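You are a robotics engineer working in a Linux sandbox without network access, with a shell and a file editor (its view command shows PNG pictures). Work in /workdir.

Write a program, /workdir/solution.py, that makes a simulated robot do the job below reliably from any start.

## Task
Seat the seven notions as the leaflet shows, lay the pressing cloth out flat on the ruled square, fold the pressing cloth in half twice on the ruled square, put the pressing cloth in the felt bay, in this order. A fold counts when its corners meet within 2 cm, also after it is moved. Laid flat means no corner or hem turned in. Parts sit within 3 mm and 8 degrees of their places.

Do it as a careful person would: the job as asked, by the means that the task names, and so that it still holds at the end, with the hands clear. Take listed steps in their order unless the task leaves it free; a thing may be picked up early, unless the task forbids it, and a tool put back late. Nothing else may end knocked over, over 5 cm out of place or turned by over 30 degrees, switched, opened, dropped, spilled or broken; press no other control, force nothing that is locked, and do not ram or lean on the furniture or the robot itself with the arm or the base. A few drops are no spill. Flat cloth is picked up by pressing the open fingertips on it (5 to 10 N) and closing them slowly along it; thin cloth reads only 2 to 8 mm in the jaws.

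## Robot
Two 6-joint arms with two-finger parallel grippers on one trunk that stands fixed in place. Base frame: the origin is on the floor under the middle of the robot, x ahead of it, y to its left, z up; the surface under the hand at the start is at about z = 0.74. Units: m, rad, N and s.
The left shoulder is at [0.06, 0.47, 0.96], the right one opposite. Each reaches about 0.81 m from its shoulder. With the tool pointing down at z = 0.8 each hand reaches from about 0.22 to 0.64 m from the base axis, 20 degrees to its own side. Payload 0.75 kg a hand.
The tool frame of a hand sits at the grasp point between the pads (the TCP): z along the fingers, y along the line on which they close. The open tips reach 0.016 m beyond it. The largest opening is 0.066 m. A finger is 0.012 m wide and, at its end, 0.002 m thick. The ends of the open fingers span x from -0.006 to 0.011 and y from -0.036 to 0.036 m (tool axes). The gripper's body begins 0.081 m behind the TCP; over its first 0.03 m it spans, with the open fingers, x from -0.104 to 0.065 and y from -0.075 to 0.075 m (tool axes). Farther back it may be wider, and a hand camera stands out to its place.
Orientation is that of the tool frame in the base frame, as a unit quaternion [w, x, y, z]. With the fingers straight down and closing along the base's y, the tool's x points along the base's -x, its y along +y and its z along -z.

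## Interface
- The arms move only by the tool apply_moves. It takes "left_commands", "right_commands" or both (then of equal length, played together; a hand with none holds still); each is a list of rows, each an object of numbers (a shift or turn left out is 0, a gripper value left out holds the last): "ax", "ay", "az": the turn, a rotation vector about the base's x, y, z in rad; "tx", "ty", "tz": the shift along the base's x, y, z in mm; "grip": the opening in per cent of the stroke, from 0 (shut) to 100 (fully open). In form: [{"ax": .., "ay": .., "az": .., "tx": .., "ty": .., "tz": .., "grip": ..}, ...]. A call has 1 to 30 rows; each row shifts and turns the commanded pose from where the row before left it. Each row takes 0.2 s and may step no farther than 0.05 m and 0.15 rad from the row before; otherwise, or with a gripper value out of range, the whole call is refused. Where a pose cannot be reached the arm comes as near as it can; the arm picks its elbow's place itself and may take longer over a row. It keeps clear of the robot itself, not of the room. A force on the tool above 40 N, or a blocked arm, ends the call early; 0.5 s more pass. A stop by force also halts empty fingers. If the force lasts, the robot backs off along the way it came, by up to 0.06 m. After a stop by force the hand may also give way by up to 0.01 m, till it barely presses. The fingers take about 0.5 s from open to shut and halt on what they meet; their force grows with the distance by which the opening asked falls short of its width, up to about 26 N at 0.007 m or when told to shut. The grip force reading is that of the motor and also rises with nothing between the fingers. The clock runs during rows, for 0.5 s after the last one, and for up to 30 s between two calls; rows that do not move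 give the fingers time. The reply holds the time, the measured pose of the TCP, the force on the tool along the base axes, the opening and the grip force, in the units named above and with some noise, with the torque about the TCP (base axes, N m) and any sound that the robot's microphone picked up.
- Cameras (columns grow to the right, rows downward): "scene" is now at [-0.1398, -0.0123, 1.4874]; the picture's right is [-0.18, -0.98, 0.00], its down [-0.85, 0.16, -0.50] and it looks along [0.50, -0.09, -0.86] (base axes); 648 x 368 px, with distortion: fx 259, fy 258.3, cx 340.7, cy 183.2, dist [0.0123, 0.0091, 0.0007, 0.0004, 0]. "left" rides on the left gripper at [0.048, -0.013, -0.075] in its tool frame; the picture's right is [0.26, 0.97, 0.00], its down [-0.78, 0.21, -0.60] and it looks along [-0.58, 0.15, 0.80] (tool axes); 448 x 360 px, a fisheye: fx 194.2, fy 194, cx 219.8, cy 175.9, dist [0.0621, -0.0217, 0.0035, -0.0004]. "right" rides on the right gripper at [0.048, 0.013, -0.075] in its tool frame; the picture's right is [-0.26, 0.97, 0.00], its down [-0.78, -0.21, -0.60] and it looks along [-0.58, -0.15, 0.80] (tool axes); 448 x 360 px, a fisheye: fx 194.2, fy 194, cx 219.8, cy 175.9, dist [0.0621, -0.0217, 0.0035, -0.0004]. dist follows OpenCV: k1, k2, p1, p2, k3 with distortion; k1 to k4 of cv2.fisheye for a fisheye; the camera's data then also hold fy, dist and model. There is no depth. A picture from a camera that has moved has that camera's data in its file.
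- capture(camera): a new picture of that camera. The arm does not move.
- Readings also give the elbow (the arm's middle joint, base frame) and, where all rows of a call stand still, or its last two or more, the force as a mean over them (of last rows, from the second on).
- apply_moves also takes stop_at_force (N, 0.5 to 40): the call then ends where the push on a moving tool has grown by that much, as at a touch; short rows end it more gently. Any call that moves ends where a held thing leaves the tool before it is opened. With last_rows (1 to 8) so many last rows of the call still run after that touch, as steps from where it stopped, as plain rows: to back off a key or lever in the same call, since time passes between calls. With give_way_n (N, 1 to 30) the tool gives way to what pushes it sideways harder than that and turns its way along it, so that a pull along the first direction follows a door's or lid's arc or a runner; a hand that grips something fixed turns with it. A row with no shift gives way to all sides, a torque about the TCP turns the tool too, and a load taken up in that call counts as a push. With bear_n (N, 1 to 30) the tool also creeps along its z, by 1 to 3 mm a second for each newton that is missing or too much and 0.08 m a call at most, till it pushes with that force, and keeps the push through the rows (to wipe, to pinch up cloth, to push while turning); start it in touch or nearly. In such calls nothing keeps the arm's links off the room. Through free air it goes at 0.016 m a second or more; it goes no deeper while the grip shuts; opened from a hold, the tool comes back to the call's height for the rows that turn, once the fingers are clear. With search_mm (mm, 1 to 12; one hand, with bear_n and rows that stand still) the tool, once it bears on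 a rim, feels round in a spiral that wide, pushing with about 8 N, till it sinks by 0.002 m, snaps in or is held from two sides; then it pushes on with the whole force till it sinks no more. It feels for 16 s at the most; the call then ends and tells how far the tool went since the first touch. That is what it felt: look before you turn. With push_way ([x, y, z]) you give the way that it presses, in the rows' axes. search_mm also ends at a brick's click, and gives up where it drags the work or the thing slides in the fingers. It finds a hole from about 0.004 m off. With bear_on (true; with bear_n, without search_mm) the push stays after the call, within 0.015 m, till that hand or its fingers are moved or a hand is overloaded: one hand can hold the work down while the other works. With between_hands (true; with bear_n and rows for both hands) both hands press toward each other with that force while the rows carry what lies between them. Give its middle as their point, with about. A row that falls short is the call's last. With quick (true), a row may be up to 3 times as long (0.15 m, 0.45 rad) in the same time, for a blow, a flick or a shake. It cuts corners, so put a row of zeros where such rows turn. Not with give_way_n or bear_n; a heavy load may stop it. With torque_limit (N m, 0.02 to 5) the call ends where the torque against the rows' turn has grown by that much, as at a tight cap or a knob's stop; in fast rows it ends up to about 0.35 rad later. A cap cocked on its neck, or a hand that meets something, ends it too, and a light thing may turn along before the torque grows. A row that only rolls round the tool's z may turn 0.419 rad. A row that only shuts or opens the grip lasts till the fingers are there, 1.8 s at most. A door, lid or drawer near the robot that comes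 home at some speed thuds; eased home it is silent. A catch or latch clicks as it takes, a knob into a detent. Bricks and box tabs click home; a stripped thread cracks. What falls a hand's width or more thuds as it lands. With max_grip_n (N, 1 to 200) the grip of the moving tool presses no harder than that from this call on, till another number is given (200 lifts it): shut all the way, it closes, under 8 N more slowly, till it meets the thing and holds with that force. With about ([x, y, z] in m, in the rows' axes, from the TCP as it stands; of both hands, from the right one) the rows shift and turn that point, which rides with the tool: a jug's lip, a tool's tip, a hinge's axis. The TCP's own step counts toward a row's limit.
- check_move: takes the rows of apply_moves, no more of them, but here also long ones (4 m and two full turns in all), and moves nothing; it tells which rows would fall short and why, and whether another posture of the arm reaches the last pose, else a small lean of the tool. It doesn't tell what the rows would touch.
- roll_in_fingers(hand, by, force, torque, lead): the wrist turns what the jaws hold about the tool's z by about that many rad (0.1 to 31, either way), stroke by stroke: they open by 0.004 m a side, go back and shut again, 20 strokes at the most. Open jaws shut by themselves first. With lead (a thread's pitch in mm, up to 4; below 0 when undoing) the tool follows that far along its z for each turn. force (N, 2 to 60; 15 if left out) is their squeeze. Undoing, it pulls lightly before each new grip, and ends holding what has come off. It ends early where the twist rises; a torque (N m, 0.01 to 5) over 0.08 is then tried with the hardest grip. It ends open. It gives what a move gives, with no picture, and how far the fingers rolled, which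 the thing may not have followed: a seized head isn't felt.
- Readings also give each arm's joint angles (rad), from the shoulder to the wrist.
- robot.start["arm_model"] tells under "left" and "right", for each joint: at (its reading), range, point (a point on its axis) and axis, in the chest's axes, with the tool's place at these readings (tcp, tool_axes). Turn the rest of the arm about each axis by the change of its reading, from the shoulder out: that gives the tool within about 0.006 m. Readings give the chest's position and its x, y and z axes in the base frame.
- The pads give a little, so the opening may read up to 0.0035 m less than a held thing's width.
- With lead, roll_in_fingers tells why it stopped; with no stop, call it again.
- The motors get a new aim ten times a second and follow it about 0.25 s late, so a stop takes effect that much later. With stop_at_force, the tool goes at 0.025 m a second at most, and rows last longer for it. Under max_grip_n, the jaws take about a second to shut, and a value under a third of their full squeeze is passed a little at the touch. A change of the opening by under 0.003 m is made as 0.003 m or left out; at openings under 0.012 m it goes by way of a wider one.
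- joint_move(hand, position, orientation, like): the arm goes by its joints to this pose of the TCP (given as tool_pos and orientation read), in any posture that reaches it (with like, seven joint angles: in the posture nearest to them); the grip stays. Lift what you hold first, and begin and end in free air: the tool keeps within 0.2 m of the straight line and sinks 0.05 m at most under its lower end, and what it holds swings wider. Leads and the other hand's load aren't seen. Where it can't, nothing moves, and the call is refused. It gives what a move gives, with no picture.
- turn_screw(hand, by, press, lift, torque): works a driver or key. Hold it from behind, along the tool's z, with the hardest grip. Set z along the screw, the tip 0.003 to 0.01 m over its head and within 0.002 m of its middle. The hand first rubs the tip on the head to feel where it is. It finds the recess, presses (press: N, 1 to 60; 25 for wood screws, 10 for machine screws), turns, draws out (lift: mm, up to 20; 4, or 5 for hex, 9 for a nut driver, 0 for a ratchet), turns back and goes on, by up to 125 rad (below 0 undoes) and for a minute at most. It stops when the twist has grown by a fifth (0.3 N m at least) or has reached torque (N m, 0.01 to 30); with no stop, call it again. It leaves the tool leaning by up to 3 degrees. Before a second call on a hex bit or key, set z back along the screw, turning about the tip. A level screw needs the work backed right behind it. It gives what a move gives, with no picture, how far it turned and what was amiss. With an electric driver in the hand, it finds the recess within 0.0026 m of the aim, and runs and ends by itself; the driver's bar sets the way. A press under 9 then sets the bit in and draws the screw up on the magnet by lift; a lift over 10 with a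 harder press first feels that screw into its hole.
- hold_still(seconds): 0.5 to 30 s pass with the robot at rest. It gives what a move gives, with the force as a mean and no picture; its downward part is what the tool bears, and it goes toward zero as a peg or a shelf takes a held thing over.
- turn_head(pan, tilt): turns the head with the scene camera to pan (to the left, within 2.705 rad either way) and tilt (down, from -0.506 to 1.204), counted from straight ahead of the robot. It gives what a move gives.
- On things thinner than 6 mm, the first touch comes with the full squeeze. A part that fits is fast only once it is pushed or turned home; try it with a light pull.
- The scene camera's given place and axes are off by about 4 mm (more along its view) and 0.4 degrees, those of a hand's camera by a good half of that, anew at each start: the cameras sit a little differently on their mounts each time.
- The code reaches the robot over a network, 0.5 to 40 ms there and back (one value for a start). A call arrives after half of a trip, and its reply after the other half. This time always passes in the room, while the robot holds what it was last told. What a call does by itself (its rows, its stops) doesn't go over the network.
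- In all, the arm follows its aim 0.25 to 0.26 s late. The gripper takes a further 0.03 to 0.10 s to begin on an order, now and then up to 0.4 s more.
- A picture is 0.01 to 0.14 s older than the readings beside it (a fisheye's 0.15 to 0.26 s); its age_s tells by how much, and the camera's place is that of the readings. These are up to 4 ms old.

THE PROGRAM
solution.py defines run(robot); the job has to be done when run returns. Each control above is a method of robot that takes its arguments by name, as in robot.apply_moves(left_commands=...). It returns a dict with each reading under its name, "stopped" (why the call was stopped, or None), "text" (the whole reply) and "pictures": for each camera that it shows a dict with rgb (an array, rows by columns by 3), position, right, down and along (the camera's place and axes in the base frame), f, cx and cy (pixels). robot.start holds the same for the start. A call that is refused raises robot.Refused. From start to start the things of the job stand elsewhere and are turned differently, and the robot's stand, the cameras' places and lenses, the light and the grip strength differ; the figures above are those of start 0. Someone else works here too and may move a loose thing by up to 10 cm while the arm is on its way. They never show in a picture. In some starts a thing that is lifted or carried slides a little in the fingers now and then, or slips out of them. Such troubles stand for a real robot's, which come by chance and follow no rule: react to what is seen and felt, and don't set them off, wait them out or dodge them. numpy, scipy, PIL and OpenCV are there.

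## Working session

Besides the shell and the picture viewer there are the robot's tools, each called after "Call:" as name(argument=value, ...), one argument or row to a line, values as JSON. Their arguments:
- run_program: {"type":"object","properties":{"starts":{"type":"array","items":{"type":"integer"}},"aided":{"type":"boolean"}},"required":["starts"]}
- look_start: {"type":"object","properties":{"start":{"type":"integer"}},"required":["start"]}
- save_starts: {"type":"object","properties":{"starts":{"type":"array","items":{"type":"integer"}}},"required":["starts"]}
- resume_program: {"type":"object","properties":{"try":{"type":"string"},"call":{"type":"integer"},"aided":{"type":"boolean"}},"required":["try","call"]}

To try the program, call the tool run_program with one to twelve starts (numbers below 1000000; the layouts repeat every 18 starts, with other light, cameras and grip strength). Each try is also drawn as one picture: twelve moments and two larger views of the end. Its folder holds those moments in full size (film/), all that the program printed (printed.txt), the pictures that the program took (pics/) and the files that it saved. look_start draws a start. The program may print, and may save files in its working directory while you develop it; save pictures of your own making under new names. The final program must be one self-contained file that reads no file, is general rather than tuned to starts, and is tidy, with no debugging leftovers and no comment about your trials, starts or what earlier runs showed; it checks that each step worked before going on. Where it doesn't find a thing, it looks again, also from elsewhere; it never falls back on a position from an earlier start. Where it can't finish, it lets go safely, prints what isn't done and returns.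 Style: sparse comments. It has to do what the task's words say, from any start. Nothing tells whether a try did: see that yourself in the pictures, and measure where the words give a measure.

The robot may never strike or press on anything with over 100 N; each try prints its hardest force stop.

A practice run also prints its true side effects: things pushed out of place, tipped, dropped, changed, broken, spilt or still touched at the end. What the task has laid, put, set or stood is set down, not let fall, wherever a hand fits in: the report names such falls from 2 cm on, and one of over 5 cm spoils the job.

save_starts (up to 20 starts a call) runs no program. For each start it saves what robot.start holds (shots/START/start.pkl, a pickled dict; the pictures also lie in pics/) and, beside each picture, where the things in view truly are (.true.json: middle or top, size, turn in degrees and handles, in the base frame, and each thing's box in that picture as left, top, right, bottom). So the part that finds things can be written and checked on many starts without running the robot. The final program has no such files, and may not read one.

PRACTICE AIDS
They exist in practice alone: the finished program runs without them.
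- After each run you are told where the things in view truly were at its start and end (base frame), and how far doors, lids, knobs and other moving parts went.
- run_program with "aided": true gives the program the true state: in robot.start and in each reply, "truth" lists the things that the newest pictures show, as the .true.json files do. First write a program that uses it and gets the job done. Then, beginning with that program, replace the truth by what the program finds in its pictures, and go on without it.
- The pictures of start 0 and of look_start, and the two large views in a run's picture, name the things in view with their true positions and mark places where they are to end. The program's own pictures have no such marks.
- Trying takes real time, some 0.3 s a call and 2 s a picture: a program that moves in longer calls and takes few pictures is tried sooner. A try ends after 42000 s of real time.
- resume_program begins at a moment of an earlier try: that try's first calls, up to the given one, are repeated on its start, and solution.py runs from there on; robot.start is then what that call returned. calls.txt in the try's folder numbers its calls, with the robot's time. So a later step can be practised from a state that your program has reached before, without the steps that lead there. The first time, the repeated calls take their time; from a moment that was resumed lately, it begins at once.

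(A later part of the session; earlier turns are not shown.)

```bash
cd /workdir && for f in runs/22[3-9]_*/log.txt runs/23*/log.txt; do x=$(grep -hE "^[0-9]+ (meet|IN|in|F2|Q|pull|shut|bay|BAY) |stowed" $f | grep -v "call" | tr '\n' '|' | sed "s/  */ /g" | cut -c1-700); [ -n "$(echo $x | grep -E 'meet|IN')" ] && echo "$(basename $(dirname $f)) $x"; done
```

```text
223_start148 7 Q 1:-2,0,0 3:-2,5,1 2:-11,-3,3 G12|39 BAY 1:-6,7,0 3:-1,7,1 2:-4,-3,3 G11|39 meet True [12 3] [0 0] m0.20|
224_start180 224 pull -2,1,-9 t-19,-19 w1.8|276 pull 1,3,-4 t-16,-11 w2.1|290 F2 1:-1,-1,-7 3:4,3,-1 2:4,10,3 G16|314 Q 1:1,-2,-5 3:-2,4,-1 2:-12,5,1 G16|344 BAY 1:-1,-2,-5 3:0,-2,1 2:6,-22,2 G23|344 meet False [21 0] [3 0] m0.12|487 pull -3,-2,-10 t-18,-18 w1.8|538 pull 5,-8,-13 t-27,-10 w2.1|552 F2 1:-3,6,-1 3:12,6,-2 2:11,5,9 G17|575 Q 1:-5,-3,-1 3:-8,15,-1 2:-5,15,8 G20|605 BAY 1:-4,-4,-1 3:-5,10,-1 2:7,-1,7 G18|605 meet True [ 9 -1] [9 4] m0.06|
224_start181 196 pull -2,6,-36 t-16,-22 w1.3|248 pull -5,7,-6 t-14,-23 w2.1|262 F2 1:-2,7,0 3:-2,-7,1 2:-3,1,3 G14|286 Q 1:-7,-2,0 3:7,-1,1 2:-4,-5,3 G14|318 BAY 1:-5,-6,0 3:1,-6,4 2:-4,-16,4 G17|318 meet True [12 1] [3 9] m0.18|
224_start183 232 pull 0,0,-9 t-26,-13 w2.1|245 F2 1:0,3,-4 3:18,7,-3 2:18,9,-2 G20|268 Q 1:-2,-1,-2 3:-12,24,-1 2:-13,21,1 G27|298 BAY 1:-1,-6,-3 3:-9,27,-3 2:-8,21,-1 G34|298 meet True [6 7] [15 1] m0.09|
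224_start184 202 pull 0,1,-3 t-18,-15 w2.0|216 F2 1:-4,5,0 3:9,0,0 2:10,6,0 G14|238 Q 1:-5,-5,0 3:-1,9,0 2:-8,9,0 G15|269 BAY 1:-7,-5,-1 3:3,12,0 2:7,0,1 G20|269 meet True [11 0] [11 0] m0.15|
224_start185 197 pull 3,-6,-46 t-26,-8 w1.7|247 pull 5,7,-25 t-24,-14 w1.9|261 F2 1:0,5,0 3:12,3,0 2:7,20,5 G22|285 Q 1:-5,0,0 3:-2,10,0 2:-12,4,7 G14|316 BAY 1:-6,1,0 3:-5,12,0 2:-7,-1,5 G14|316 meet True [14 4] [5 6] m0.22|
224_start187 195 pull -5,-3,-4 t-16,-16 w2.3|242 pull -1,-3,-5 t-18,-16 w1.8|255 F2 1:0,5,0 3:3,-2,4 2:0,-2,6 G9|278 Q 1:-5,0,0 3:2,3,3 2:-3,3,4 G8|308 BAY 1:-3,-5,0 3:0,-1,4 2:-1,-5,6 G8|308 meet True [6 0] [4 4] m0.10|
224_start188 221 pull -5,3,-4 t-4,-18 w2.6|274 pull 3,10,-12 t-21,-20 w1.8|288 F2 1:-5,2,-7 3:-3,2,0 2:-2,23,-4 G23|311 Q 1:-2,-6,-7 3:-1,-4,0 2:-15,-6,0 G16|339 BAY 1:-3,-10,-8 3:-1,-9,-1 2:7,-32,2 G33|339 meet False [27 -1] [3 0] m0.23|
224_start189 228 pull 1,24,-18 t-16,-24 w2.1|242 F2 1:6,3,-3 3:10,-1,-1 2:5,16,13 G23|266 Q 1:-3,6,-3 3:0,9,-1 2:-14,3,12 G20|296 BAY 1:-3,3,-4 3:4,-2,1 2:0,-19,12 G27|296 meet False [23 0] [0 3] m0.16|456 pull -1,-1,-5 t1,-30 w1.8|510 pull 1,-3,-4 t-10,-26 w2.1|524 F2 1:3,-2,1 3:12,-17,0 2:16,-19,9 G26|548 Q 1:2,4,1 3:15,15,0 2:17,19,6 G26|575 BAY 1:1,6,0 3:20,6,0 2:36,-12,6 G40|575 meet False [20 -1] [ 8 16] m0.07|
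224_start190 222 pull 3,4,-5 t-26,-22 w2.0|236 F2 1:1,5,0 3:6,-1,2 2:6,6,2 G9|259 Q 1:-4,-1,0 3:0,7,2 2:-4,4,3 G9|290 BAY 1:-5,-1,-1 3:2,8,0 2:3,-3,2 G11|290 meet True [15 0] [3 3] m0.12|
226_start148 7 Q 1:-2,0,0 3:-2,5,1 2:-11,-3,3 G12|35 BAY 1:-9,15,0 3:0,5,1 2:-4,-5,3 G21|35 meet False [19 3] [0 0] m0.19|48 BAY 1:-10,14,0 3:-2,6,2 2:-5,-4,3 G19|48 meet False [18 3] [0 0] m0.17|62 BAY 1:-12,12,0 3:-2,6,2 2:-4,-7,4 G21|62 meet False [16 5] [0 0] m0.16|
229_start156 210 shut -13,2,-32 t-25,-37 w1.5|252 shut 1,4,-7 t-14,-23 w2.7|290 shut 13,4,-2 t-2,-36 w2.0|321 pull 13,3,-3 t-2,-30 w2.0|330 F2 1:1,4,-7 3:1,-14,1 2:-11,-12,0 G21|352 Q 1:-5,1,-6 3:13,2,0 2:9,-5,0 G19|379 BAY 1:-3,-2,-6 3:10,-6,0 2:8,-13,0 G17|379 meet False [12 3] [ 2 13] m0.32|
229_start176 356 shut -22,14,-10 t5,-28 w2.2|385 pull -21,10,-14 t4,-23 w1.9|426 shut 8,47,-23 t-16,-36 w2.2|456 pull 7,38,-36 t-14,-30 w2.2|506 shut 15,29,-27 t-27,-30 w1.6|546 shut 15,6,1 t-35,-34 w2.4|576 pull 16,3,6 t-41,-28 w2.4|624 shut 14,3,-1 t-19,-29 w1.9|655 pull 15,1,-3 t-20,-24 w1.9|664 F2 1:-3,5,-3 3:3,-6,3 2:-13,2,19 G24|687 Q 1:-5,-3,-3 3:5,4,2 2:-8,-5,17 G22|718 BAY 1:-5,-2,-2 3:5,6,2 2:1,-12,16 G23|718 meet False [21 -1] [2 6] m0.20|
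229_start183 244 shut -4,17,-11 t-15,-29 w2.3|273 pull -3,14,-13 t-15,-24 w2.1|282 F2 1:-4,3,-5 3:4,-3,2 2:3,7,5 G13|305 Q 1:-4,-4,-5 3:1,4,1 2:-9,2,3 G11|334 BAY 1:-6,2,-4 3:3,3,2 2:-4,0,4 G11|334 meet True [7 9] [5 3] m0.19|
229_start189 225 shut -2,-4,-2 t-23,-21 w2.1|256 pull -2,-4,-3 t-22,-13 w2.1|265 F2 1:1,14,-2 3:4,-2,1 2:7,-3,5 G19|299 Q 1:-14,-2,-1 3:2,3,2 2:1,5,6 G18|324 BAY 1:-13,1,-3 3:0,-3,1 2:3,-6,3 G18|324 meet True [7 0] [9 4] m0.13|
230_start162 209 shut 13,1,-1 t-9,-23 w1.8|239 pull 12,0,-2 t-8,-19 w1.8|249 F2 1:-2,6,0 3:1,3,3 2:-11,0,9 G14|273 Q 1:-6,-2,0 3:-3,1,2 2:-3,-7,4 G9|299 BAY 1:-6,-4,0 3:-4,-3,4 2:-1,-12,4 G13|299 meet True [12 0] [2 3] m0.12|
230_start168 186 shut 1,5,-11 t-11,-15 w1.6|241 shut 3,-4,-1 t-29,-26 w2.0|270 pull 2,-1,-1 t-31,-16 w2.0|279 F2 1:-8,3,-4 3:3,-2,2 2:3,-3,3 G14|313 Q 1:-3,-9,-3 3:2,4,1 2:-2,4,2 G14|342 BAY 1:-2,-13,-1 3:4,8,1 2:2,8,2 G22|342 meet False [1 0] [13 4] m0.11|
230_start169 205 shut -5,4,-3 t6,-20 w2.0|233 pull -5,3,-4 t6,-17 w2.0|242 F2 1:-4,7,0 3:-5,0,6 2:-4,5,6 G9|264 Q 1:-6,-4,0 3:1,-4,6 2:-6,-3,5 G9|290 BAY 1:-6,-4,-1 3:3,-8,3 2:18,-29,-3 G35|290 meet False [27 -4] [1 5] m0.12|
231_start156 221 shut 13,6,-2 t-23,-26 w2.0|247 pull 13,1,-9 t-25,-18 w2.0|256 F2 1:4,14,-7 3:14,7,-4 2:0,5,1 G16|277 Q 1:-14,3,-7 3:-8,13,-4 2:-5,-2,1 G16|306 IN 1:-11,6,-3 3:-1,11,-1 2:-1,-7,2 G18|306 in [21 -3] b[18 -9] m0.16|328 IN 1:-13,4,-3 3:1,6,0 2:-8,3,11 G15|328 in [6 3] b[-1 2] m0.21|328 meet True [6 3] [6 4] m0.21|
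231_start162 188 shut 2,1,-1 t-41,-15 w0.0|241 shut -3,3,-1 t-11,-23 w2.1|268 pull -2,1,-1 t-12,-18 w2.1|277 F2 1:-2,3,-4 3:5,1,-1 2:7,4,-1 G10|312 Q 1:-1,4,-4 3:5,-1,-1 2:8,4,-2 G9|340 IN 1:-6,3,-4 3:-84,-125,-5 2:-50,-153,-4 G162|340 in [23 -3] b[ 27 -51] m0.52|361 IN 1:-6,3,-6 3:-98,-105,-7 2:-52,-122,-6 G144|361 in [18 -5] b[ 33 -54] m0.66|
231_start170 212 shut -11,-7,-27 t-16,-21 w1.9|242 pull 1,-6,-33 t-17,-17 w1.9|251 F2 1:-4,7,-4 3:-11,-3,1 2:-142,105,18 G177|272 Q 1:-6,-6,-3 3:3,-10,2 2:-86,-152,15 G175|303 IN 1:-5,-7,-5 3:1,-12,1 2:-103,-133,5 G168|303 in [ 9 21] b[ 7 18] m0.10|332 IN 1:4,-8,-11 3:10,-14,-3 2:-86,-127,1 G153|332 in [17 15] b[15 4] m0.31|
231_start181 203 shut -18,-8,-20 t-12,-18 w1.8|230 pull -17,-2,-33 t-13,-15 w1.8|239 F2 1:2,13,-7 3:3,9,-2 2:-16,-2,-3 G24|276 Q 1:-12,-1,-7 3:-9,3,-2 2:3,-12,-4 G19|306 IN 1:-13,6,-6 3:-9,8,-3 2:1,-8,-4 G20|306 in [19 -3] b[ 17 -14] m0.18|328 IN 1:-13,6,-4 3:-10,9,-2 2:-10,1,7 G15|328 in [7 6] b[ 1 -1] m0.19|328 meet True [7 6] [0 5] m0.19|
231_start183 209 shut 7,4,-4 t-24,-17 w1.8|239 pull 6,-2,-8 t-23,-11 w1.8|248 F2 1:-2,2,0 3:7,-1,1 2:4,6,10 G12|269 Q 1:-2,-2,0 3:-1,8,1 2:-9,3,10 G14|299 IN 1:-3,-3,0 3:-1,11,0 2:-1,-3,9 G17|299 in [15 0] b[13 -5] m0.11|319 IN 1:-1,-4,0 3:3,11,0 2:-7,14,8 G21|319 in [3 8] b[-2 7] m0.11|319 meet True [3 8] [10 0] m0.11|
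231_start189 232 shut -2,-12,-28 t-21,-18 w1.8|263 pull -5,5,-38 t-21,-14 w1.8|272 F2 1:1,8,-2 3:6,1,0 2:-118,109,11 G165|294 Q 1:-6,-1,-2 3:-3,7,-1 2:-79,-141,10 G167|320 IN 1:-5,-3,-3 3:8,-7,0 2:-94,-121,14 G154|320 in [ 6 18] b[-1 17] m0.10|348 IN 1:-6,-3,-11 3:8,-2,-1 2:-105,-106,1 G154|348 in [ 5 16] b[ 2 17] m0.41|371 IN 1:9,0,-17 3:22,-7,-8 2:-96,-99,-6 G150|371 in [ 7 15] b[-1 15] m0.22|
```

```bash
cd /workdir && cp -r src bak_src_231 && cp bak_src_227/h_fold.py src/h_fold.py && python3 - <<'E'
from sub import sub
sub('B',"""self.top_checks = self.bottom_corner = None
""","""self.top_checks = self.bottom_corner = None
        self.spoilt_grips = 0
""")
sub('J',"grip.under(arm, edge, -0.02)","grip.under({arm: edge}, -0.02, 0)")
sub('J',"""    grip.slip_under(arm, edge + left * ((seen - edge) @ left), [0.006, 0.014])
    grip.shut(arm)
""","""    grip.scoop({arm: edge + left * ((seen - edge) @ left)}, [(0.006, 0.002), (0.014, 0.002)])
""")
sub('J',"grip.give_up(arm)","grip.give_up()")
E
sed -n 128,300p src/h_fold.py; cat cv.py; cat devhook.py | head -120
```

```text
    """The cloth round p as the right camera shows it from above."""
    rig.make_way(rig.right)
    spot = at_height(p, TABLE + 0.06) - ahead * np.clip(p[0] - 0.46, 0, 0.06)
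    hover(rig, {rig.right: fingertip(rig.right, spot, bearing(ahead))})
    return close_map(rig, rig.right, height)


def loose_corner(rig, p, inward, height=0.001):
    """Where the corners on the strip's right side lie, seen from close by; inward runs along the strip."""
    ahead = inward * np.sign(inward @ rig.mat.R[:, 0])
    cloth, left = look_down(rig, p, ahead, height), np.cross(UP, ahead)
    for way, along in ((left, 0.025 * inward), (inward, 0.016 * left)):
        hem = cloth.hem_near(p + along, way, 0.011)
        p = p if hem is None else hem - along
    return at_height(p, TABLE)


class SideGrip:
    """Hands that point in from their own sides and take cloth by its faces, with one finger under it."""

    LEANS = {"left": 1.0, "right": 1.08}
    SHUT_LEAN = 0.82

    def __init__(self, rig, arms, ahead):
        self.rig, self.ahead = rig, ahead
        self.inward = {arm: arm.side * np.cross(ahead, UP) for arm in arms}

    def leaning(self, arm, tip, lean, width=0.0, page=0.0, swing=0.0):
        """The pose with the lower fingertip at tip, rolled over by the angle page and swung ahead."""
        R = turn(UP * arm.side * swing) @ tool_axes(bearing(self.ahead) + arm.side * page, lean * self.inward[arm][:2])
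        return Pose(tip + R[:, 1] * np.sign(R[2, 1]) * width / 2 - R @ [0, 0, TIP], R)

    def under(self, edges, depth, z):
        return {arm: self.leaning(arm, edges[arm] + depth * way + UP * z, self.LEANS[arm.name], OPENING)
                for arm, way in self.inward.items()}

    def scoop(self, edges, entry):
        """The hands stand still as they shut, so that the lower finger lifts the layers and the upper one drags none."""
        rig = self.rig
        rig.move(self.under(edges, -0.016, 0.009), 0.02)
        rig.settle(self.under(edges, -0.01, entry[0][1] + 0.0005), 0.001)
        for depth, z in entry:
            rig.move(self.under(edges, depth, z), 0.003)
        rig.grip(dict.fromkeys(edges, 0.0), 14)
        rig.grip(dict.fromkeys(edges, 0.0))

    def give_up(self):
        self.rig.move({arm: self.leaning(arm, at_height(tip_of(arm), TABLE + 0.009), self.SHUT_LEAN) for arm in self.inward}, 0.008)
        self.rig.let_go(self.inward, 0.016, 2)
        self.rig.move({arm: [arm.pose.shifted(UP * z - way * out) for out, z in ((0.035, 0.004), (0.04, 0.07))]
                       for arm, way in self.inward.items()}, 0.008)


class Page(SideGrip):
    """Takes the near end of the strip from both sides and turns it onto the far end."""

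    FROM_END = 0.021
    ENTRY = [(0.003, 0.002), (0.016, 0.002)]
    BITE = 0.057
    ARCH = 0.024
    HELD = 0.029

    def raise_end(self, near):
        """Arches the end, which then stays clear of the mat."""
        rig = self.rig
        spots = {arm: (near[arm] + 0.014 * way, self.ahead, bearing(way)) for arm, way in self.inward.items()}
        pinch_edge(rig, spots, self.BITE, self.ARCH, 0.55, 4.0, TWO_LAYERS)
        rig.move({arm: arm.pose.shifted(UP * 0.004) for arm in rig.arms}, 0.004)
        rig.let_go(rig.arms, self.ARCH + 0.02, 2)
        lift(rig, *rig.arms)

    def take(self, near):
        edges = {arm: p + (0.014 + self.FROM_END) * self.ahead for arm, p in near.items()}
        hover(self.rig, self.under(edges, -0.02, 0))
        for arm, way in self.inward.items():
            tip = close_map(self.rig, arm).outermost(edges[arm] - self.FROM_END * self.ahead, unit(2 * self.ahead + way), 0.04)
            if tip is None:
                return False
            edges[arm] = at_height(tip - 0.003 * way, TABLE) + self.FROM_END * self.ahead
        self.scoop(edges, self.ENTRY)
        return True

    def is_held(self):
        """Whether the left hand has the fold and the right one two flat layers, neither fewer nor a bunch."""
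        rig = self.rig
        leeway = 0.00025 if rig.spoilt_grips < 3 else 0.00035
        return 0.0016 < rig.left.width < 0.012 and abs(rig.right.width - 0.002) < leeway

    def landing(self, before, near, far):
        """Draws the strip taut and gives the points at which the fingertips must land."""
        rig, ahead = self.rig, self.ahead
        pulled = {}
        for arm, way in self.inward.items():
            tip = at_height(tip_of(arm), TABLE + self.HELD) - 0.011 * way
            pulled[arm] = self.leaning(arm, tip - 0.7 * ahead * min((tip - near[arm]) @ ahead - 0.008, tip[0] - 0.27), self.SHUT_LEAN)
        rig.move(pulled, 0.004)
        rig.pause()
        after = ClothMap(rig.scene(), rig.mat, free=rig.free)
        far = {arm: far[arm] + after.shift_since(before, far[arm] + 0.03 * (way - ahead)) for arm, way in self.inward.items()}
        rig.bottom_corner = far[rig.right]
        return {arm: far[arm] + depth * self.inward[arm] - flap * ahead
                for arm, (depth, flap) in zip(rig.arms, ((0.016, self.FROM_END - 0.002), self.flap(after.view)))}

    def flap(self, view):
        """How far the side and the end of the strip will stand out from the right hand's fingertips."""
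        rig, tip = self.rig, tip_of(self.rig.right)
        cloth = ClothMap(view, rig.mat, 0.001, tip[2] - TABLE)
        x, y = ((cloth.plan.points[cloth.mask] - tip) @ np.c_[self.ahead, self.inward[rig.right]]).T
        end = min(((x < 0.004) & (np.abs(y + 0.01) < 0.01)).sum() * cloth.plan.cell ** 2 / 0.02, 0.04)
        side = -np.percentile(np.append(y[(x < 0.004) & (np.abs(y + 0.02) < 0.03)], -0.02), 2)
        return np.clip(0.0167 + 0.8 * side - 0.68 * end, 0.014, 0.027), 0.0105 + 0.62 * end

    def arc(self, arm, end, swing, roll):
        start, pages = at_height(tip_of(arm), TABLE) + 0.002 * self.inward[arm], np.linspace(0, np.pi, 50)[1:]
        return [self.leaning(arm, start + (end - start) * t + UP * (self.HELD * (1 - t) + 0.085 * np.sin(page)),
                             self.SHUT_LEAN + 0.13 * t + 0.3 * np.sin(page), 0, roll * page / np.pi, swing * t ** 2)
                for page, t in zip(pages, (1 - np.cos(pages)) / 2)]

    def turn_onto(self, ends):
        rig, paths, releases = self.rig, {}, {}
        widths = np.linspace(0, 0.016, 4)[1:]
        excess = length(ends[rig.left] - ends[rig.right]) - length(tip_of(rig.left) - tip_of(rig.right)) + 0.004
        for arm, share, height in zip(rig.arms, (0.85, 0.15), (0.018, 0.013)):
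            end = ends[arm] + share * max(excess, 0) * self.inward[arm] + UP * height
            swing = next((swing for swing in np.arange(0, 0.8, 0.05)
                          if arm.reaches(self.leaning(arm, end, 0.95, 0, np.pi, swing), REACH)), 0.8)
            q = arm.q
            for pose in self.arc(arm, end, swing, np.pi)[::4]:
                q = arm.solve(pose, q)
            roll = np.pi - max(0, abs(q[-1]) + 0.12 - arm.limits[-1, 1])
            paths[arm] = self.arc(arm, end, swing, roll)
            releases[arm] = [self.leaning(arm, end, 0.95, width, roll, swing) for width in widths]
        done = rig.play(paths) and all(map(holds_cloth, rig.arms))
        if not rig.settle({arm: path[-1] for arm, path in paths.items()}, 0.002, 2):
            rig.settle({rig.right: paths[rig.right][-1]}, 0.003, 2)
        rig.play(releases, dict.fromkeys(rig.arms, widths))
        rig.let_go(rig.arms, widths[-1], 1)
        rig.move({arm: [path[-1].shifted(shift) for shift in (0.04 * back + UP * 0.004, 0.05 * back + UP * 0.08)]
                  for arm, path in releases.items() for back in [-unit(at_height(arm.pose.R[:, 2], 0))]}, 0.008)
        rig.play({arm: [arm.true(arm.q * [1, 1, 1, 1, 1, 1 - t]) for t in np.linspace(0, 0.8, 18)] for arm in rig.arms})
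        return done


def second_fold(rig, cloth):
    for _ in range(2):
        if square_up(rig, cloth, strip_place(rig), [(-0.105, 0.04), (0.105, -0.02)], 0.02, 0.06):
            cloth = survey(rig)
            if not lies_as(cloth, TURNED_STRIP):
                return False
    corners = cloth.sheet()
    ahead = lengthwise(corners)
    page = Page(rig, rig.arms, ahead)
    far = {rig.left: at_height(corners[3].p, TABLE), rig.right: loose_corner(rig, corners[2].p, -ahead)}
    near = {rig.left: at_height(corners[0].p, TABLE), rig.right: loose_corner(rig, corners[1].p, ahead)}
    page.raise_end(near)
    if not page.take(near):
        return False
    ends = page.landing(cloth, near, far)
    if page.is_held():
        rig.folded_side, rig.spoilt_grips = -ahead, 0
        return page.turn_onto(ends)
    rig.spoilt_grips += 1
    page.give_up()
    return False


def slide_folded(rig, start, end, angle=0.0):
    """Slides folded cloth under the right hand's open fingers and then turns it."""
    def at(p, yaw):
        poses = [touching(at_height(p, TABLE + 0.002), yaw, lean) for lean in np.arange(0, 0.75, 0.01)]
        return next((pose for pose in poses if arm.reaches(pose, REACH - 0.008)), poses[-1])

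    arm = rig.right
from dev import *
import os
class FR:
    def __init__(s,pic): s.start=shot(201); s.pic=pic; s.rep=dict(s.start,stopped=None,text='')
    def turn_head(s,**k): return s.rep
    def hold_still(s,**k): return s.rep
    def capture(s,**k): return dict(pictures=dict(scene=s.pic))
def pics(run,cam=''): return sorted((int(os.path.basename(f).split('_')[0]),f) for f in glob.glob(f'/workdir/runs/{run}/pics/*{cam}.png'))
def rig_of(run):
    rig=Rig(FR(loadpic(pics(run,'scene')[1][1]))); calibrate_scene(rig); return rig
def scene_of(rig,f):
    v=View(loadpic(f),rig.gains['scene']); return v.placed(rig.scene_fix*v.pose)
if __name__=='__main__':
    ims=[]; px=int(sys.argv[3])
    for r in sys.argv[1].split(','):
        r,k=r.split(':'); a,b=map(int,k.split('-')); rig=rig_of(r); last=-9
        for n,f in pics(r,'scene')[2:]:
            if a<=n<=b and n>last+3:
                last=n; v=scene_of(rig,f); ch=find_checks(v,rig.mat); dy=-0.25 if ch is not None and ch[:,1].mean()<rig.mat.p[1]-0.2 else 0
                plan=Plan(rig.mat.p[0]+np.array([-0.22,0.22]),rig.mat.p[1]+dy+np.array([-0.22,0.22]),0.44/px,TABLE+0.003)
                ims.append(label((plan.draw(v)*0.9)[:px,:px][::-1,::-1],f'{r[-2:]} {n}'))
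    show('a',montage(ims,int(sys.argv[2]),1.0))
import pickle, traceback, time
np.set_printoptions(precision=4,suppress=True,linewidth=170)
LOG=[]; RIG=None
_init=Rig.__init__
def _spy_init(s,r):
    global RIG
    _init(s,r); RIG=s
Rig.__init__=_spy_init
class Spy:
    def __init__(s,r): s.r=r; s.start=r.start; s.Refused=r.Refused; s.n=0; s.truth={}; s.note(r.start); s.clock=0
    def note(s,rep):
        for t in rep.get('truth',None) or []: s.truth[t['name']]=t
    def __getattr__(s,k):
        f=getattr(s.r,k)
        def g(**kw):
            rep=f(**kw); s.n+=1; s.note(rep); s.clock=rep.get('clock',s.clock)
            if k!='check_move' and (rep['stopped'] or 'out of reach' in rep['text']):
                print('   [call',s.n,'stop]',rep['stopped'],[l[:150] for l in rep['text'].split('\n') if 'out of reach' in l])
            if 'sound' in rep['text'] or 'heard' in rep['text']: print('   [call',s.n,']',[l[:150] for l in rep['text'].split('\n') if 'sound' in l or 'heard' in l])
            return rep
        return g
def keep(tag,view,**extra):
    v=copy.copy(view); d=dict(tag=tag,scale=0.85,mat=None if RIG is None or RIG.mat is None else (RIG.mat.p,RIG.mat.R),call=SPY.n,jpg=cv2.imencode('.png',np.clip(v.rgb*0.85,0,255).round().astype(np.uint8))[1].tobytes(),p=v.pose.p,R=v.pose.R,focal=v.focal,centre=v.centre,dist=v.dist,fisheye=v.fisheye,truth=copy.deepcopy(SPY.truth),**extra)
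    if hasattr(v,'mount'): d['mount']=(v.mount.p,v.mount.R); d['opening']=v.opening
    LOG.append(d)
def state(rig):
    return dict(more={k:np.array(getattr(rig,k),float).tolist() for k in ('folded_side','top_checks','bottom_corner') if getattr(rig,k) is not None},clock=SPY.clock,room=(float(rig.cloth_y),tuple(map(float,rig.free))),tray=rig.tray and (rig.tray.p.tolist(),rig.tray.R.tolist()),mat=(rig.mat.p.tolist(),rig.mat.R.tolist()),fix=(rig.scene_fix.p.tolist(),rig.scene_fix.R.tolist()),gains={k:v.tolist() for k,v in rig.gains.items()},arms=[(a.errors.tolist(),a.doubt.tolist(),a.mount_error.tolist()) for a in rig.arms])
def restore(rig,s):
    rig.mat=Pose(*s['mat']); rig.scene_fix=Pose(*s['fix']); rig.gains.update({k:np.array(v) for k,v in s.get('gains',{}).items()})
    for a,(e,d,m) in zip(rig.arms,s['arms']): a.errors=np.array(e); a.doubt=np.array(d); a.mount_error=np.array(m); a.pose=a.true(a.q)
    global NOTIONS
    NOTIONS=[]
    if s.get('tray'):
        rig.tray=Pose(*s['tray']); NOTIONS=the_notions()
        for n in NOTIONS: n.seated=True; n.pose=rig.tray*Pose(n.seat,np.eye(3))
        for k,x in s.get('more',{}).items(): setattr(rig,k,np.array(x))
        if 'room' in s: rig.cloth_y,rig.free=s['room']; rig.fixtures=tray_solids(rig.tray,NOTIONS)+[Solid(rig.mat,[-0.22,rig.free[1]+0.008,0],[0.05,0.5,0.013])]
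        else: make_room(rig,NOTIONS)
STATES={}
def mark(rig,tag):
    STATES[SPY.n]=state(rig); print('== call',SPY.n,'t',SPY.clock,tag)
BRIEF=[]
def devrun(robot,body):
    global SPY
    import io, contextlib
    SPY=Spy(robot); out=io.StringIO()
    with contextlib.redirect_stdout(out):
        try: body(SPY)
        except Failed as e: print(traceback.format_exc()[-1500:]); BRIEF.append('FAILED '+str(e))
        except Exception: print(traceback.format_exc()[-2500:]); BRIEF.append(traceback.format_exc()[-700:])
    pickle.dump((LOG,STATES),open('log.pkl','wb')); open('log.txt','w').write(out.getvalue())
    print('\n'.join(BRIEF) if BRIEF else out.getvalue())
```

```bash
cd /workdir && python3 - <<'E'
from sub import sub
sub('J',"SLIPPED = 0.014\n","")
sub('J','''    """How far the upper half hides the corners of the lower one, along either hem."""''','''    """How far the upper half hides the corners of the lower one along either hem, and will once they have trailed."""''')
sub('J',"np.maximum(guess.hems @ (rig.bottom_corner - top.tip), 0)","np.maximum(guess.hems @ (rig.bottom_corner - top.tip), 0) * [1.35, 1.2]")
s=open('src/i_job.py').read()
a=s.index("def corners_meet"); b=s.index("def stow(")
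s=s[:a]+'''def is_top_layer(top):
    """Whether the top layer lies flat up to its corner; the layer under it has its checks one band farther from the side."""
    return top is not None and top.misfit < 0.45 and top.from_fold < 0.162 and top.inset[1] < 0.0125


def corners_meet(top, hidden):
    """Whether the top corner, what stands out under it and the hidden corners lie together."""
    return is_top_layer(top) and length(np.maximum(top.inset, hidden)) < CORNER_GAP


def match_corners(rig, top, hidden):
    """Draws a top layer that has slipped back onto the corners beneath, and spreads the pinch again under pressure."""
    arm = rig.right
    for _ in range(3):
        if not is_top_layer(top) or corners_meet(top, hidden) or length(hidden) > 0.8 * CORNER_GAP:
            break
        pose = take_top_layer(rig, top)
        if pose is not None:
            press(rig, {arm: pose.shifted(0.7 * at_height(top.beneath - top.p, 0))}, {arm: 0.0}, 4.5)
        rig.let_go([arm], 0.04, 7)
        lift(rig, arm)
        top = top_in_bay(rig)
    return top


'''+s[b:]
open('src/i_job.py','w').write(s)
sub('J','''            top = stow(rig, cloth, notions)
            for _ in range(3):
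                if top is not None and length(top.inset) > SLIPPED:
                    top = match_corners(rig, top)
            if top is not None and corners_meet(top, hidden):''','''            top = match_corners(rig, stow(rig, cloth, notions), hidden)
            if corners_meet(top, hidden):''')
E
python3 build.py; time python3 cv.py 227_start1000:480-1722 12 150
```

```text
real	0m2.061s
user	0m2.011s
sys	0m0.184s
```

View /workdir/view/a.png

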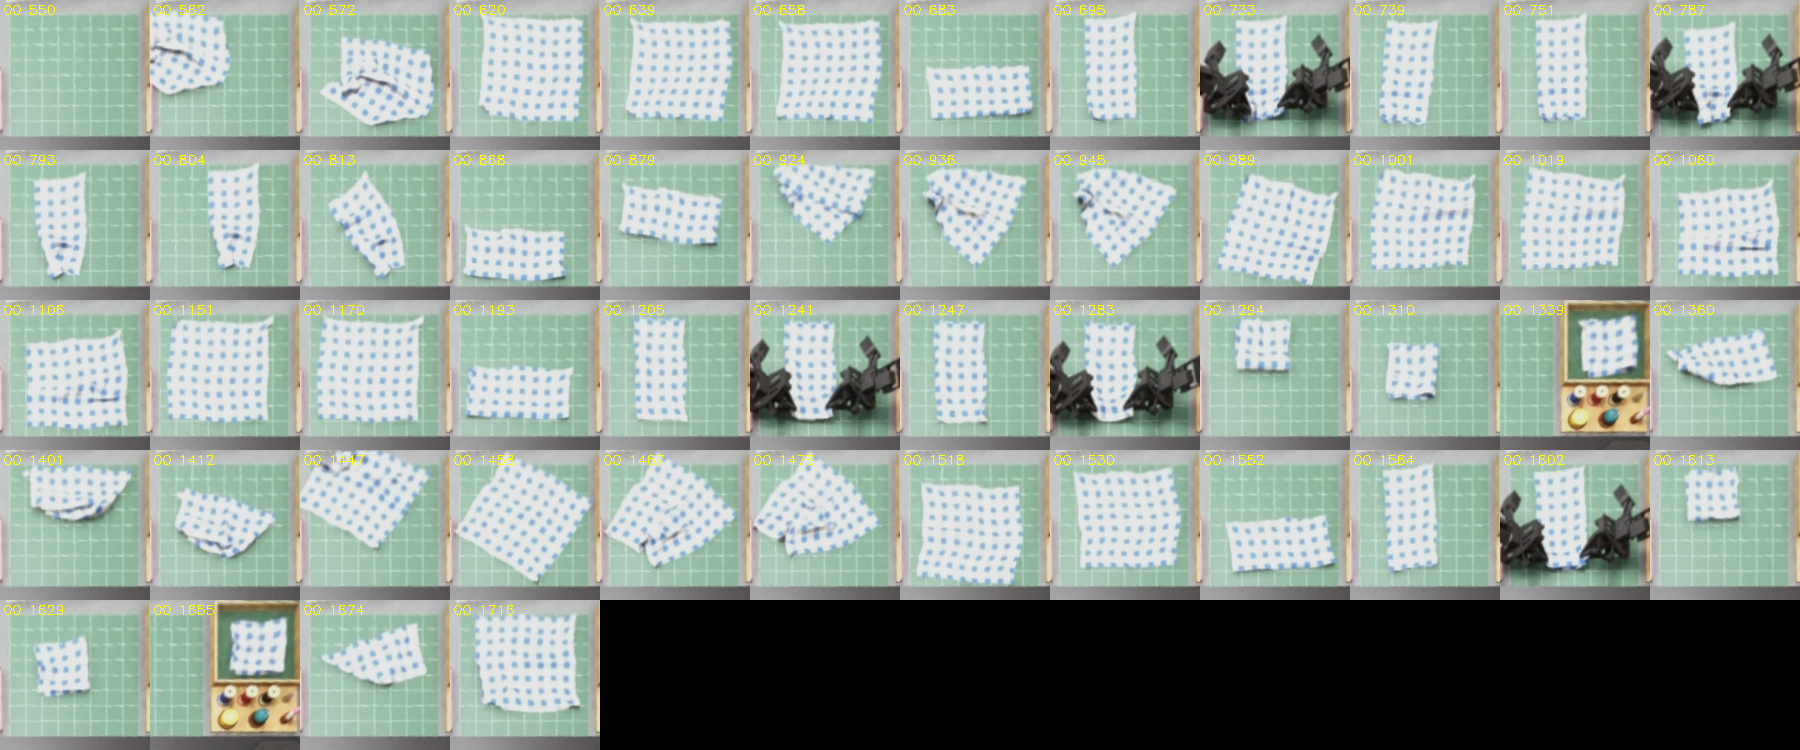

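```bash
cd /workdir && python3 cv.py 227_start1011:480-1900 13 140
```

```text
(no output)
```

View /workdir/view/a.png

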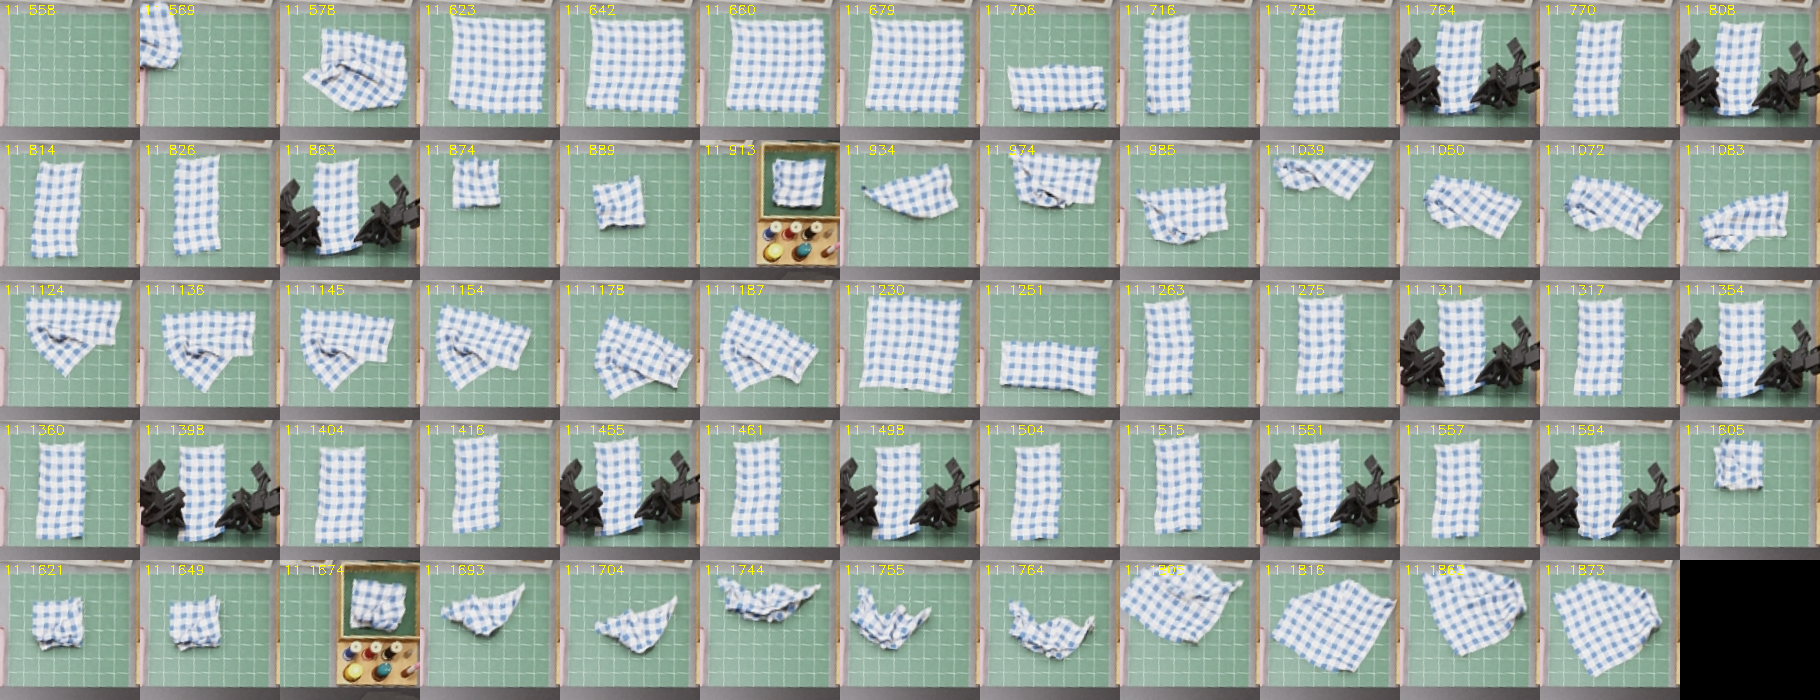

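```bash
cd /workdir && sed -n 1,147p src/f_notion_sight.py; python3 - <<'E'
import json,glob
f=sorted(glob.glob('shots/3/pics/*scene*.true.json'))
print(f); 
for t in json.load(open(f[0])): print(json.dumps(t)[:330])
E
```

```text
def darkness(r, g, b):
    return -np.log(r + g + b + 30) / 0.9


def glint(r, g, b):
    return np.log(np.minimum(g, b) + 10) / 0.35


def yellow(r, g, b):
    return (np.minimum(1.15 * r, g) - b - 0.5 * np.maximum(r - g, 0)) / (g + 10) / 0.2


def teal(r, g, b):
    return (np.minimum(g, b) - r) / (g + 10) / 0.5


def rose(r, g, b):
    return np.maximum(r + np.minimum(b, 2 * r - b) - 2 * g - 3 * np.maximum(g - b, 0), 0) / (r + g + 20) / 0.15


class Notion:
    """A round thing made of parts from the top down; its cue marks one ring of radii against another at some height."""

    def __init__(self, name, parts, cue, strict, rings, seat, entry, grip, thread=None):
        self.name, self.parts, self.cue, self.strict, self.thread = name, parts, cue, strict, thread
        self.level, self.rings = rings[0] / 1e3, np.array(rings[1:]) / 1e3
        self.seat, self.entry = np.r_[TRAY_MARKS[seat][0], 0], entry / 1e3
        self.tips, self.waist = np.array(grip) / 1e3
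        self.ringed = TRAY_MARKS[seat][1].radius > parts[-1].radius and not thread
        self.radius, self.height = max(part.radius for part in parts), max(part.height for part in parts)
        self.points = np.concatenate([part.points[::4] for part in parts])
        self.pose = self.hold = self.tab = None
        self.seated, self.missed_at = False, []

    def solid(self):
        return Solid(self.pose, [-self.radius] * 2 + [0], [self.radius] * 2 + [self.height], self.radius)

    def outline(self, view, pose):
        curves, covers = [], []
        for part in self.parts[::1 if pose.local(view.pose.p)[2] > self.height / 2 else -1]:
            points, along = part.outline(pose, view.pose.p, 0.002)
            uv = view.project(points).astype(np.float32)
            free = np.array([all(cv2.pointPolygonTest(cover, tuple(map(float, p)), True) < -2 for cover in covers) for p in uv])
            curves.append((points[free], along[free], np.full(free.sum(), part.dark)))
            covers.append(uv)
        return joined(curves)

    def fit(self, view, clear, pose, spread, spans, above=-1.0):
        """Fits its outline; share is the part of it that lies on edges, among the part that is shown and not burnt out."""
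        curve = self.outline(view, pose)
        points, along, dark = (part[pose.local(curve[0])[:, 2] > above] for part in curve)
        middle = pose * flat_pose(0, 0, 0, self.height / 2)
        fit = fit_outline(view, (points, along), middle, edges(view, clear, dark), spread, spans, 0.06)
        uv = view.project(fit.change(points))
        shown = sample(clear, uv) > 0.5
        near = np.abs(fit.miss) < 0.5 + 0.0004 * view.focal[0] / length(middle.p - view.pose.p)
        burnt = (sample(view.rgb, uv) > 0.96 * view.rgb.max((0, 1)))[:, :2].all(-1) & ~near
        fit.pose, fit.shown = fit.change * pose, shown.mean()
        fit.share = near.sum() / max((shown & ~burnt).sum(), 0.7 * shown.sum(), 1)
        return fit

    def response(self, view, plan):
        """How much each place of the plan looks like its foot, and whether that can be told."""
        uv = view.project(plan.points + UP * self.level)
        cue = sample(self.cue(*np.moveaxis(blur(view.rgb, 0.6), -1, 0)).astype(np.float32), uv)
        half = int(self.rings.max() / plan.cell) + 1
        radius = length(np.moveaxis(np.indices((2 * half + 1,) * 2) - half, 0, -1)) * plan.cell
        inner, outer = (((radius >= a) & (radius <= b)).astype(np.float32) for a, b in self.rings)
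        seen = (cv2.filter2D(sample(view.clear, uv), -1, outer / outer.sum()) > 0.99) & (length(plan.points - view.pose.p) < 0.35)
        rough = np.sqrt(np.maximum(cv2.filter2D(cue * cue, -1, outer / outer.sum()) - cv2.filter2D(cue, -1, outer / outer.sum()) ** 2, 0))
        return np.tanh(cv2.filter2D(cue, -1, inner / inner.sum() - outer / outer.sum()) - self.strict * rough) * seen, seen

    def in_sight(self, view):
        return length(view.pose.p - self.pose.p) < 0.3 and sample(view.clear, view.project(self.pose(self.points))).min() > 0.5


class Pincushion(Notion):
    def fit(self, view, clear, pose, spread, spans, above=-1.0):
        """Its outline hardly shows a tilt, but its ring of pins does."""
        fit = super().fit(view, clear, pose, [*spread[:3], 0, 0, 0], spans, 0.0145)
        if max(spread[3:]) > 0.01:
            redness = np.clip((view.rgb[..., 0] + 5) / (view.rgb[..., 1] + 10), 0, 1)
            pins = blur(cv2.morphologyEx(redness, cv2.MORPH_TOPHAT, disc(5)), 1.0)
            middle, ring = flat_pose(0, 0, 0, 0.022), circle([0, 0, 0.038], 0.0095, 60)[0]
            tilts = lattice(*(np.radians(np.arange(-30, 31, 2)) if free > 0.01 else [0] for free in spread[3:]))
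            fit.pose = max((fit.pose * middle * Pose(np.zeros(3), turn(tilt)) * middle.inverse() for tilt in tilts),
                           key=lambda tilted: sample(pins, view.project(tilted(ring))).mean())
        return fit


def thread_colour(views, foot):
    """The colour of the thread on a reel at this place, from the view that shows most of its side."""
    best = (0.42, None)
    for view in views:
        way = view.pose.p - foot
        slant = length(way[:2]) / way[2]
        if best[0] < slant < 1.3 and length(way) < 0.4:
            uv = view.project(foot + 0.0148 * heading(bearing(way) + np.linspace(-0.6, 0.6, 5)) + UP * (0.021 - 0.002 / slant))
            r, g, b = np.median(sample(view.rgb, uv), 0)
            if sample(view.clear, uv).min() > 0.5 and g < 90:
                best = (slant, "red" if r > 2.2 * g else "blue" if b > 1.12 * g + 1 else "black")
    return best[1]


def tab_bearing(view, pose):
    """Which way the tape measure's white tab points; None if it doesn't stand out."""
    angles = np.radians(np.arange(0, 360, 2.0))
    white = glint(*np.moveaxis(view.rgb, -1, 0)).astype(np.float32)
    near, far = (np.mean([sample(white, view.project(pose(r * heading(angles) + UP * 0.016))) for r in radii], 0)
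                 for radii in ((0.0232, 0.024, 0.0248), (0.028, 0.03)))
    tab, beside, beyond = (ndimage.uniform_filter1d(ring, size, mode="wrap") for ring, size in ((near, 9), (near, 27), (far, 9)))
    rating = ndimage.gaussian_filter1d(np.minimum(1.5 * (tab - beside), tab - beyond + 0.3), 1.5, mode="wrap")
    return bearing(pose.R @ heading(angles[np.argmax(rating)])) if rating.max() > 0.3 else None


def the_notions():
    """In the leaflet's order."""
    reel = [Turned((3.5, 38.7), dark=True), Turned((16.2, 36.9), (16.2, 39.5), (15.2, 40)),
            Turned((14.8, 4), (14.8, 37), dark=True), Turned((15.2, 0), (16.2, 0.5), (16.2, 3))]
    thimble = [Turned((5.9, 23)), Turned((10.2, 0), (10.2, 2.5), (8.4, 19))]
    tape = [Turned((7.2, 22)), Turned((21.9, 0), (22.5, 3), (22.5, 18.5), (20, 22))]
    cushion = [Turned((17.5, 15), (19.1, 22), (17.5, 30), (12, 35), (5, 38)), Turned((18, 0), (18, 14), dark=True)]
    pen = [Turned((8, 45), (8, 47), (7.4, 54), (3.1, 64)), Turned((7.5, 0), (7.5, 44))]
    return [Notion(colour + " reel", reel, darkness, 2.0, (40, (0, 2.5), (6, 12)), seat, 28, (13, 30), colour)
            for seat, colour in enumerate(("blue", "red", "black"))] + [
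        Notion("thimble", thimble, glint, 0.0, (22, (0, 4), (7.5, 10)), 3, 14, (10, 14)),
        Notion("tape measure", tape, yellow, 0.5, (20, (17, 22), (25, 32)), 4, 8, (7, 12)),
        Pincushion("pincushion", cushion, teal, 0.5, (27, (0, 16), (22, 28)), 5, 8, (13, 22)),
        Notion("chalk pen", pen, rose, 0.0, (51, (2, 7), (11, 15)), 6, 22, (30, 41))]


def sightings(notion, views, plan, count=5):
    """Upright poses at which these views show such a thing, each after its rating, the best first."""
    responses, seen = map(np.array, zip(*(notion.response(view, plan) for view in views)))
    responses = np.sort(np.where(seen, ndimage.maximum_filter(responses, (1, 3, 3)), -9), 0)[::-1][:3]
    weights = (responses > -9) * np.array([0.6, 0.3, 0.1])[:len(responses), None, None]
    mean = blur((responses * weights).sum(0) / (weights.sum(0) + 0.1), 1)
    peaks = np.argwhere((mean == ndimage.maximum_filter(mean, int(0.02 / plan.cell))) & (mean > 0.2))
    found = []
    for index in sorted(map(tuple, peaks), key=lambda index: -mean[index])[:count]:
        fits = [notion.fit(view, view.clear, Pose(plan.points[index], np.eye(3)), [0.003, 0.003, 0.001, 0, 0, 0], [4, 2, 2])
                for view in views if length(plan.points[index] - view.pose.p) < 0.35]
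        fits = sorted((fit for fit in fits if fit.shown > 0.7), key=lambda fit: -fit.share)[:3]
        share = np.mean([fit.share for fit in fits]) if fits else 0
        if share > 0.48 and mean[index] * share ** 2 > 0.12:
            found.append((mean[index] * share ** 2, Pose(np.median([fit.pose.p for fit in fits], 0), np.eye(3))))
    return sorted(found, key=lambda item: -item[0])
['shots/3/pics/000_scene.true.json']
"time_s"
"things"
```

```bash
cd /workdir && python3 - <<'E'
import json,glob,numpy as np,os
for s in range(18):
    T={}
    for f in glob.glob(f'shots/{s}/pics/*.true.json'):
        for t in json.load(open(f))['things']: T[t['name']]=t
    if s==3:
        for t in T.values(): print(json.dumps({k:v for k,v in t.items() if k not in('box','box_in_picture')})[:260])
E
```

```text
{"name": "blue cotton reel", "centre": [0.334, 0.115, 0.764], "size": [0.032, 0.03, 0.04], "yaw": -46.0, "tilt": 0, "foot_top_z": [0.744, 0.784]}
{"name": "red cotton reel", "centre": [0.315, 0.236, 0.764], "size": [0.032, 0.03, 0.04], "yaw": -20.0, "tilt": 0, "foot_top_z": [0.744, 0.784]}
{"name": "black cotton reel", "centre": [0.345, 0.179, 0.764], "size": [0.032, 0.03, 0.04], "yaw": -22.0, "tilt": 0, "foot_top_z": [0.744, 0.784]}
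{"name": "tailors thimble", "centre": [0.392, 0.263, 0.755], "size": [0.021, 0.02, 0.023], "yaw": -48.0, "tilt": 0, "foot_top_z": [0.744, 0.767]}
{"name": "round tape measure", "centre": [0.455, 0.065, 0.751], "size": [0.045, 0.045, 0.022], "yaw": -150.0, "tilt": 0, "foot_top_z": [0.74, 0.762]}
{"name": "little pincushion", "centre": [0.266, 0.125, 0.763], "size": [0.038, 0.038, 0.038], "yaw": 104.0, "tilt": 0, "foot_top_z": [0.744, 0.782]}
{"name": "chalk pen", "centre": [0.252, 0.062, 0.776], "size": [0.016, 0.016, 0.064], "yaw": -48.0, "tilt": 0, "foot_top_z": [0.744, 0.808]}
{"name": "pressing cloth", "centre": [0.52, 0.241, 0.756], "corners": [[0.473, 0.346, 0.741], [0.461, 0.16, 0.748], [0.577, 0.143, 0.755], [0.589, 0.336, 0.741]], "top_z": 0.789, "own_corners": [[0.473, 0.346, 0.741], [0.46, 0.2, 0.74], [0.578, 0.187, 0.741], 
{"name": "ruled square", "top": [0.4, -0.18, 0.74], "size": [0.38, 0.36], "yaw": -90.0}
{"name": "felt bay", "top": [0.475, -0.515, 0.748], "size": [0.236, 0.216], "yaw": -90.0}
{"name": "pink notions tray", "centre": [0.312, 0.165, 0.746], "size": [0.27, 0.19, 0.012], "yaw": -90.0, "tilt": 0, "foot_top_z": [0.74, 0.752]}
{"name": "leaflet", "centre": [0.701, -0.163, 0.873], "size": [0.42, 0.193, 0.265], "yaw": -93.0, "tilt": 0, "foot_top_z": [0.74, 1.005]}
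{"name": "wooden fitting tray", "centre": [0.41, -0.515, 0.758], "size": [0.25, 0.36, 0.036], "yaw": -90.0, "tilt": 0, "foot_top_z": [0.74, 0.776]}
```

```bash
cd /workdir && ls shots | tr '\n' ' '; python3 - <<'E'
import json,glob,numpy as np,os,cv2
seen=set()
for s in sorted(map(int,os.listdir('shots'))):
    T={}
    for f in glob.glob(f'shots/{s}/pics/*.true.json'):
        for t in json.load(open(f))['things']: T[t['name']]=t
    if s%18 in seen or not {'round tape measure','pink notions tray'}<=set(T): continue
    seen.add(s%18)
    p=np.array(T['round tape measure']['centre']); k=T['pink notions tray']; a=np.radians(k['yaw'])
    l=np.array([[np.cos(a),np.sin(a)],[-np.sin(a),np.cos(a)]])@(p-k['centre'])[:2]
    d=np.abs(l)-np.array(k['size'][:2])/2
    c=T.get('pressing cloth'); dc=c and -cv2.pointPolygonTest(np.float32(c['corners'])[:,:2]*1e3,tuple(p[:2]*1e3),True)
    print(s%18,p,(d*1e3).round(),'cloth',dc and round(dc))
E
```

```text
0 1 10 100 101 102 103 104 105 106 107 108 109 11 110 111 112 113 114 115 116 117 118 119 12 120 121 122 123 124 125 126 127 128 129 13 130 131 132 133 134 135 136 137 138 14 15 16 17 182 2 200 201 202 203 204 205 206 207 208 209 210 211 212 213 214 215 216 217 218 3 4 5 6 69 7 8 9 0 [0.281 0.357 0.755] [-32. -55.] cloth 186
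1 [0.301 0.314 0.755] [-55. -56.] cloth 166
2 [0.391 0.29  0.755] [-78. -68.] cloth 125
3 [0.455 0.065 0.751] [-35.  48.] cloth 95
4 [0.352 0.318 0.755] [-32. -72.] cloth 166
5 [0.272 0.31  0.755] [-55. -55.] cloth 192
6 [0.279 0.324 0.755] [-76. -49.] cloth 186
7 [0.269 0.373 0.755] [-27. -39.] cloth 199
8 [0.383 0.192 0.755] [-103.  -26.] cloth 80
9 [0.292 0.275 0.755] [-70. -75.] cloth 173
10 [0.3   0.322 0.755] [-28. -70.] cloth 168
11 [0.346 0.37  0.755] [-26. -35.] cloth 222
12 [0.258 0.258 0.755] [-42. -28.] cloth 209
13 [0.29  0.281 0.755] [-57. -80.] cloth 175
14 [0.253 0.268 0.755] [-35. -30.] cloth 215
15 [0.256 0.274 0.755] [-26. -26.] cloth 212
16 [0.259 0.304 0.755] [-26. -39.] cloth 208
17 [0.245 0.268 0.755] [-111.  -28.] cloth 216
```

```bash
cd /workdir && cat > nv2.py <<'E'
from cv import *
ims=[]
for r in sys.argv[1].split(','):
    r,k=r.split(':'); a,b=map(int,k.split('-'))
    for n,f in pics(r):
        if a<=n<=b and 'scene' not in f:
            ims.append(label(cv2.resize(loadpic(f)['rgb'],(224,180),interpolation=cv2.INTER_AREA).astype(np.float32),f'{r[-2:]} {n} {f.split("_")[-1][0]}'))
show('a',montage(ims,int(sys.argv[2]),1.0))
E
python3 nv2.py 227_start1003:325-400,227_start1006:255-320 8
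```

```text
(no output)
```

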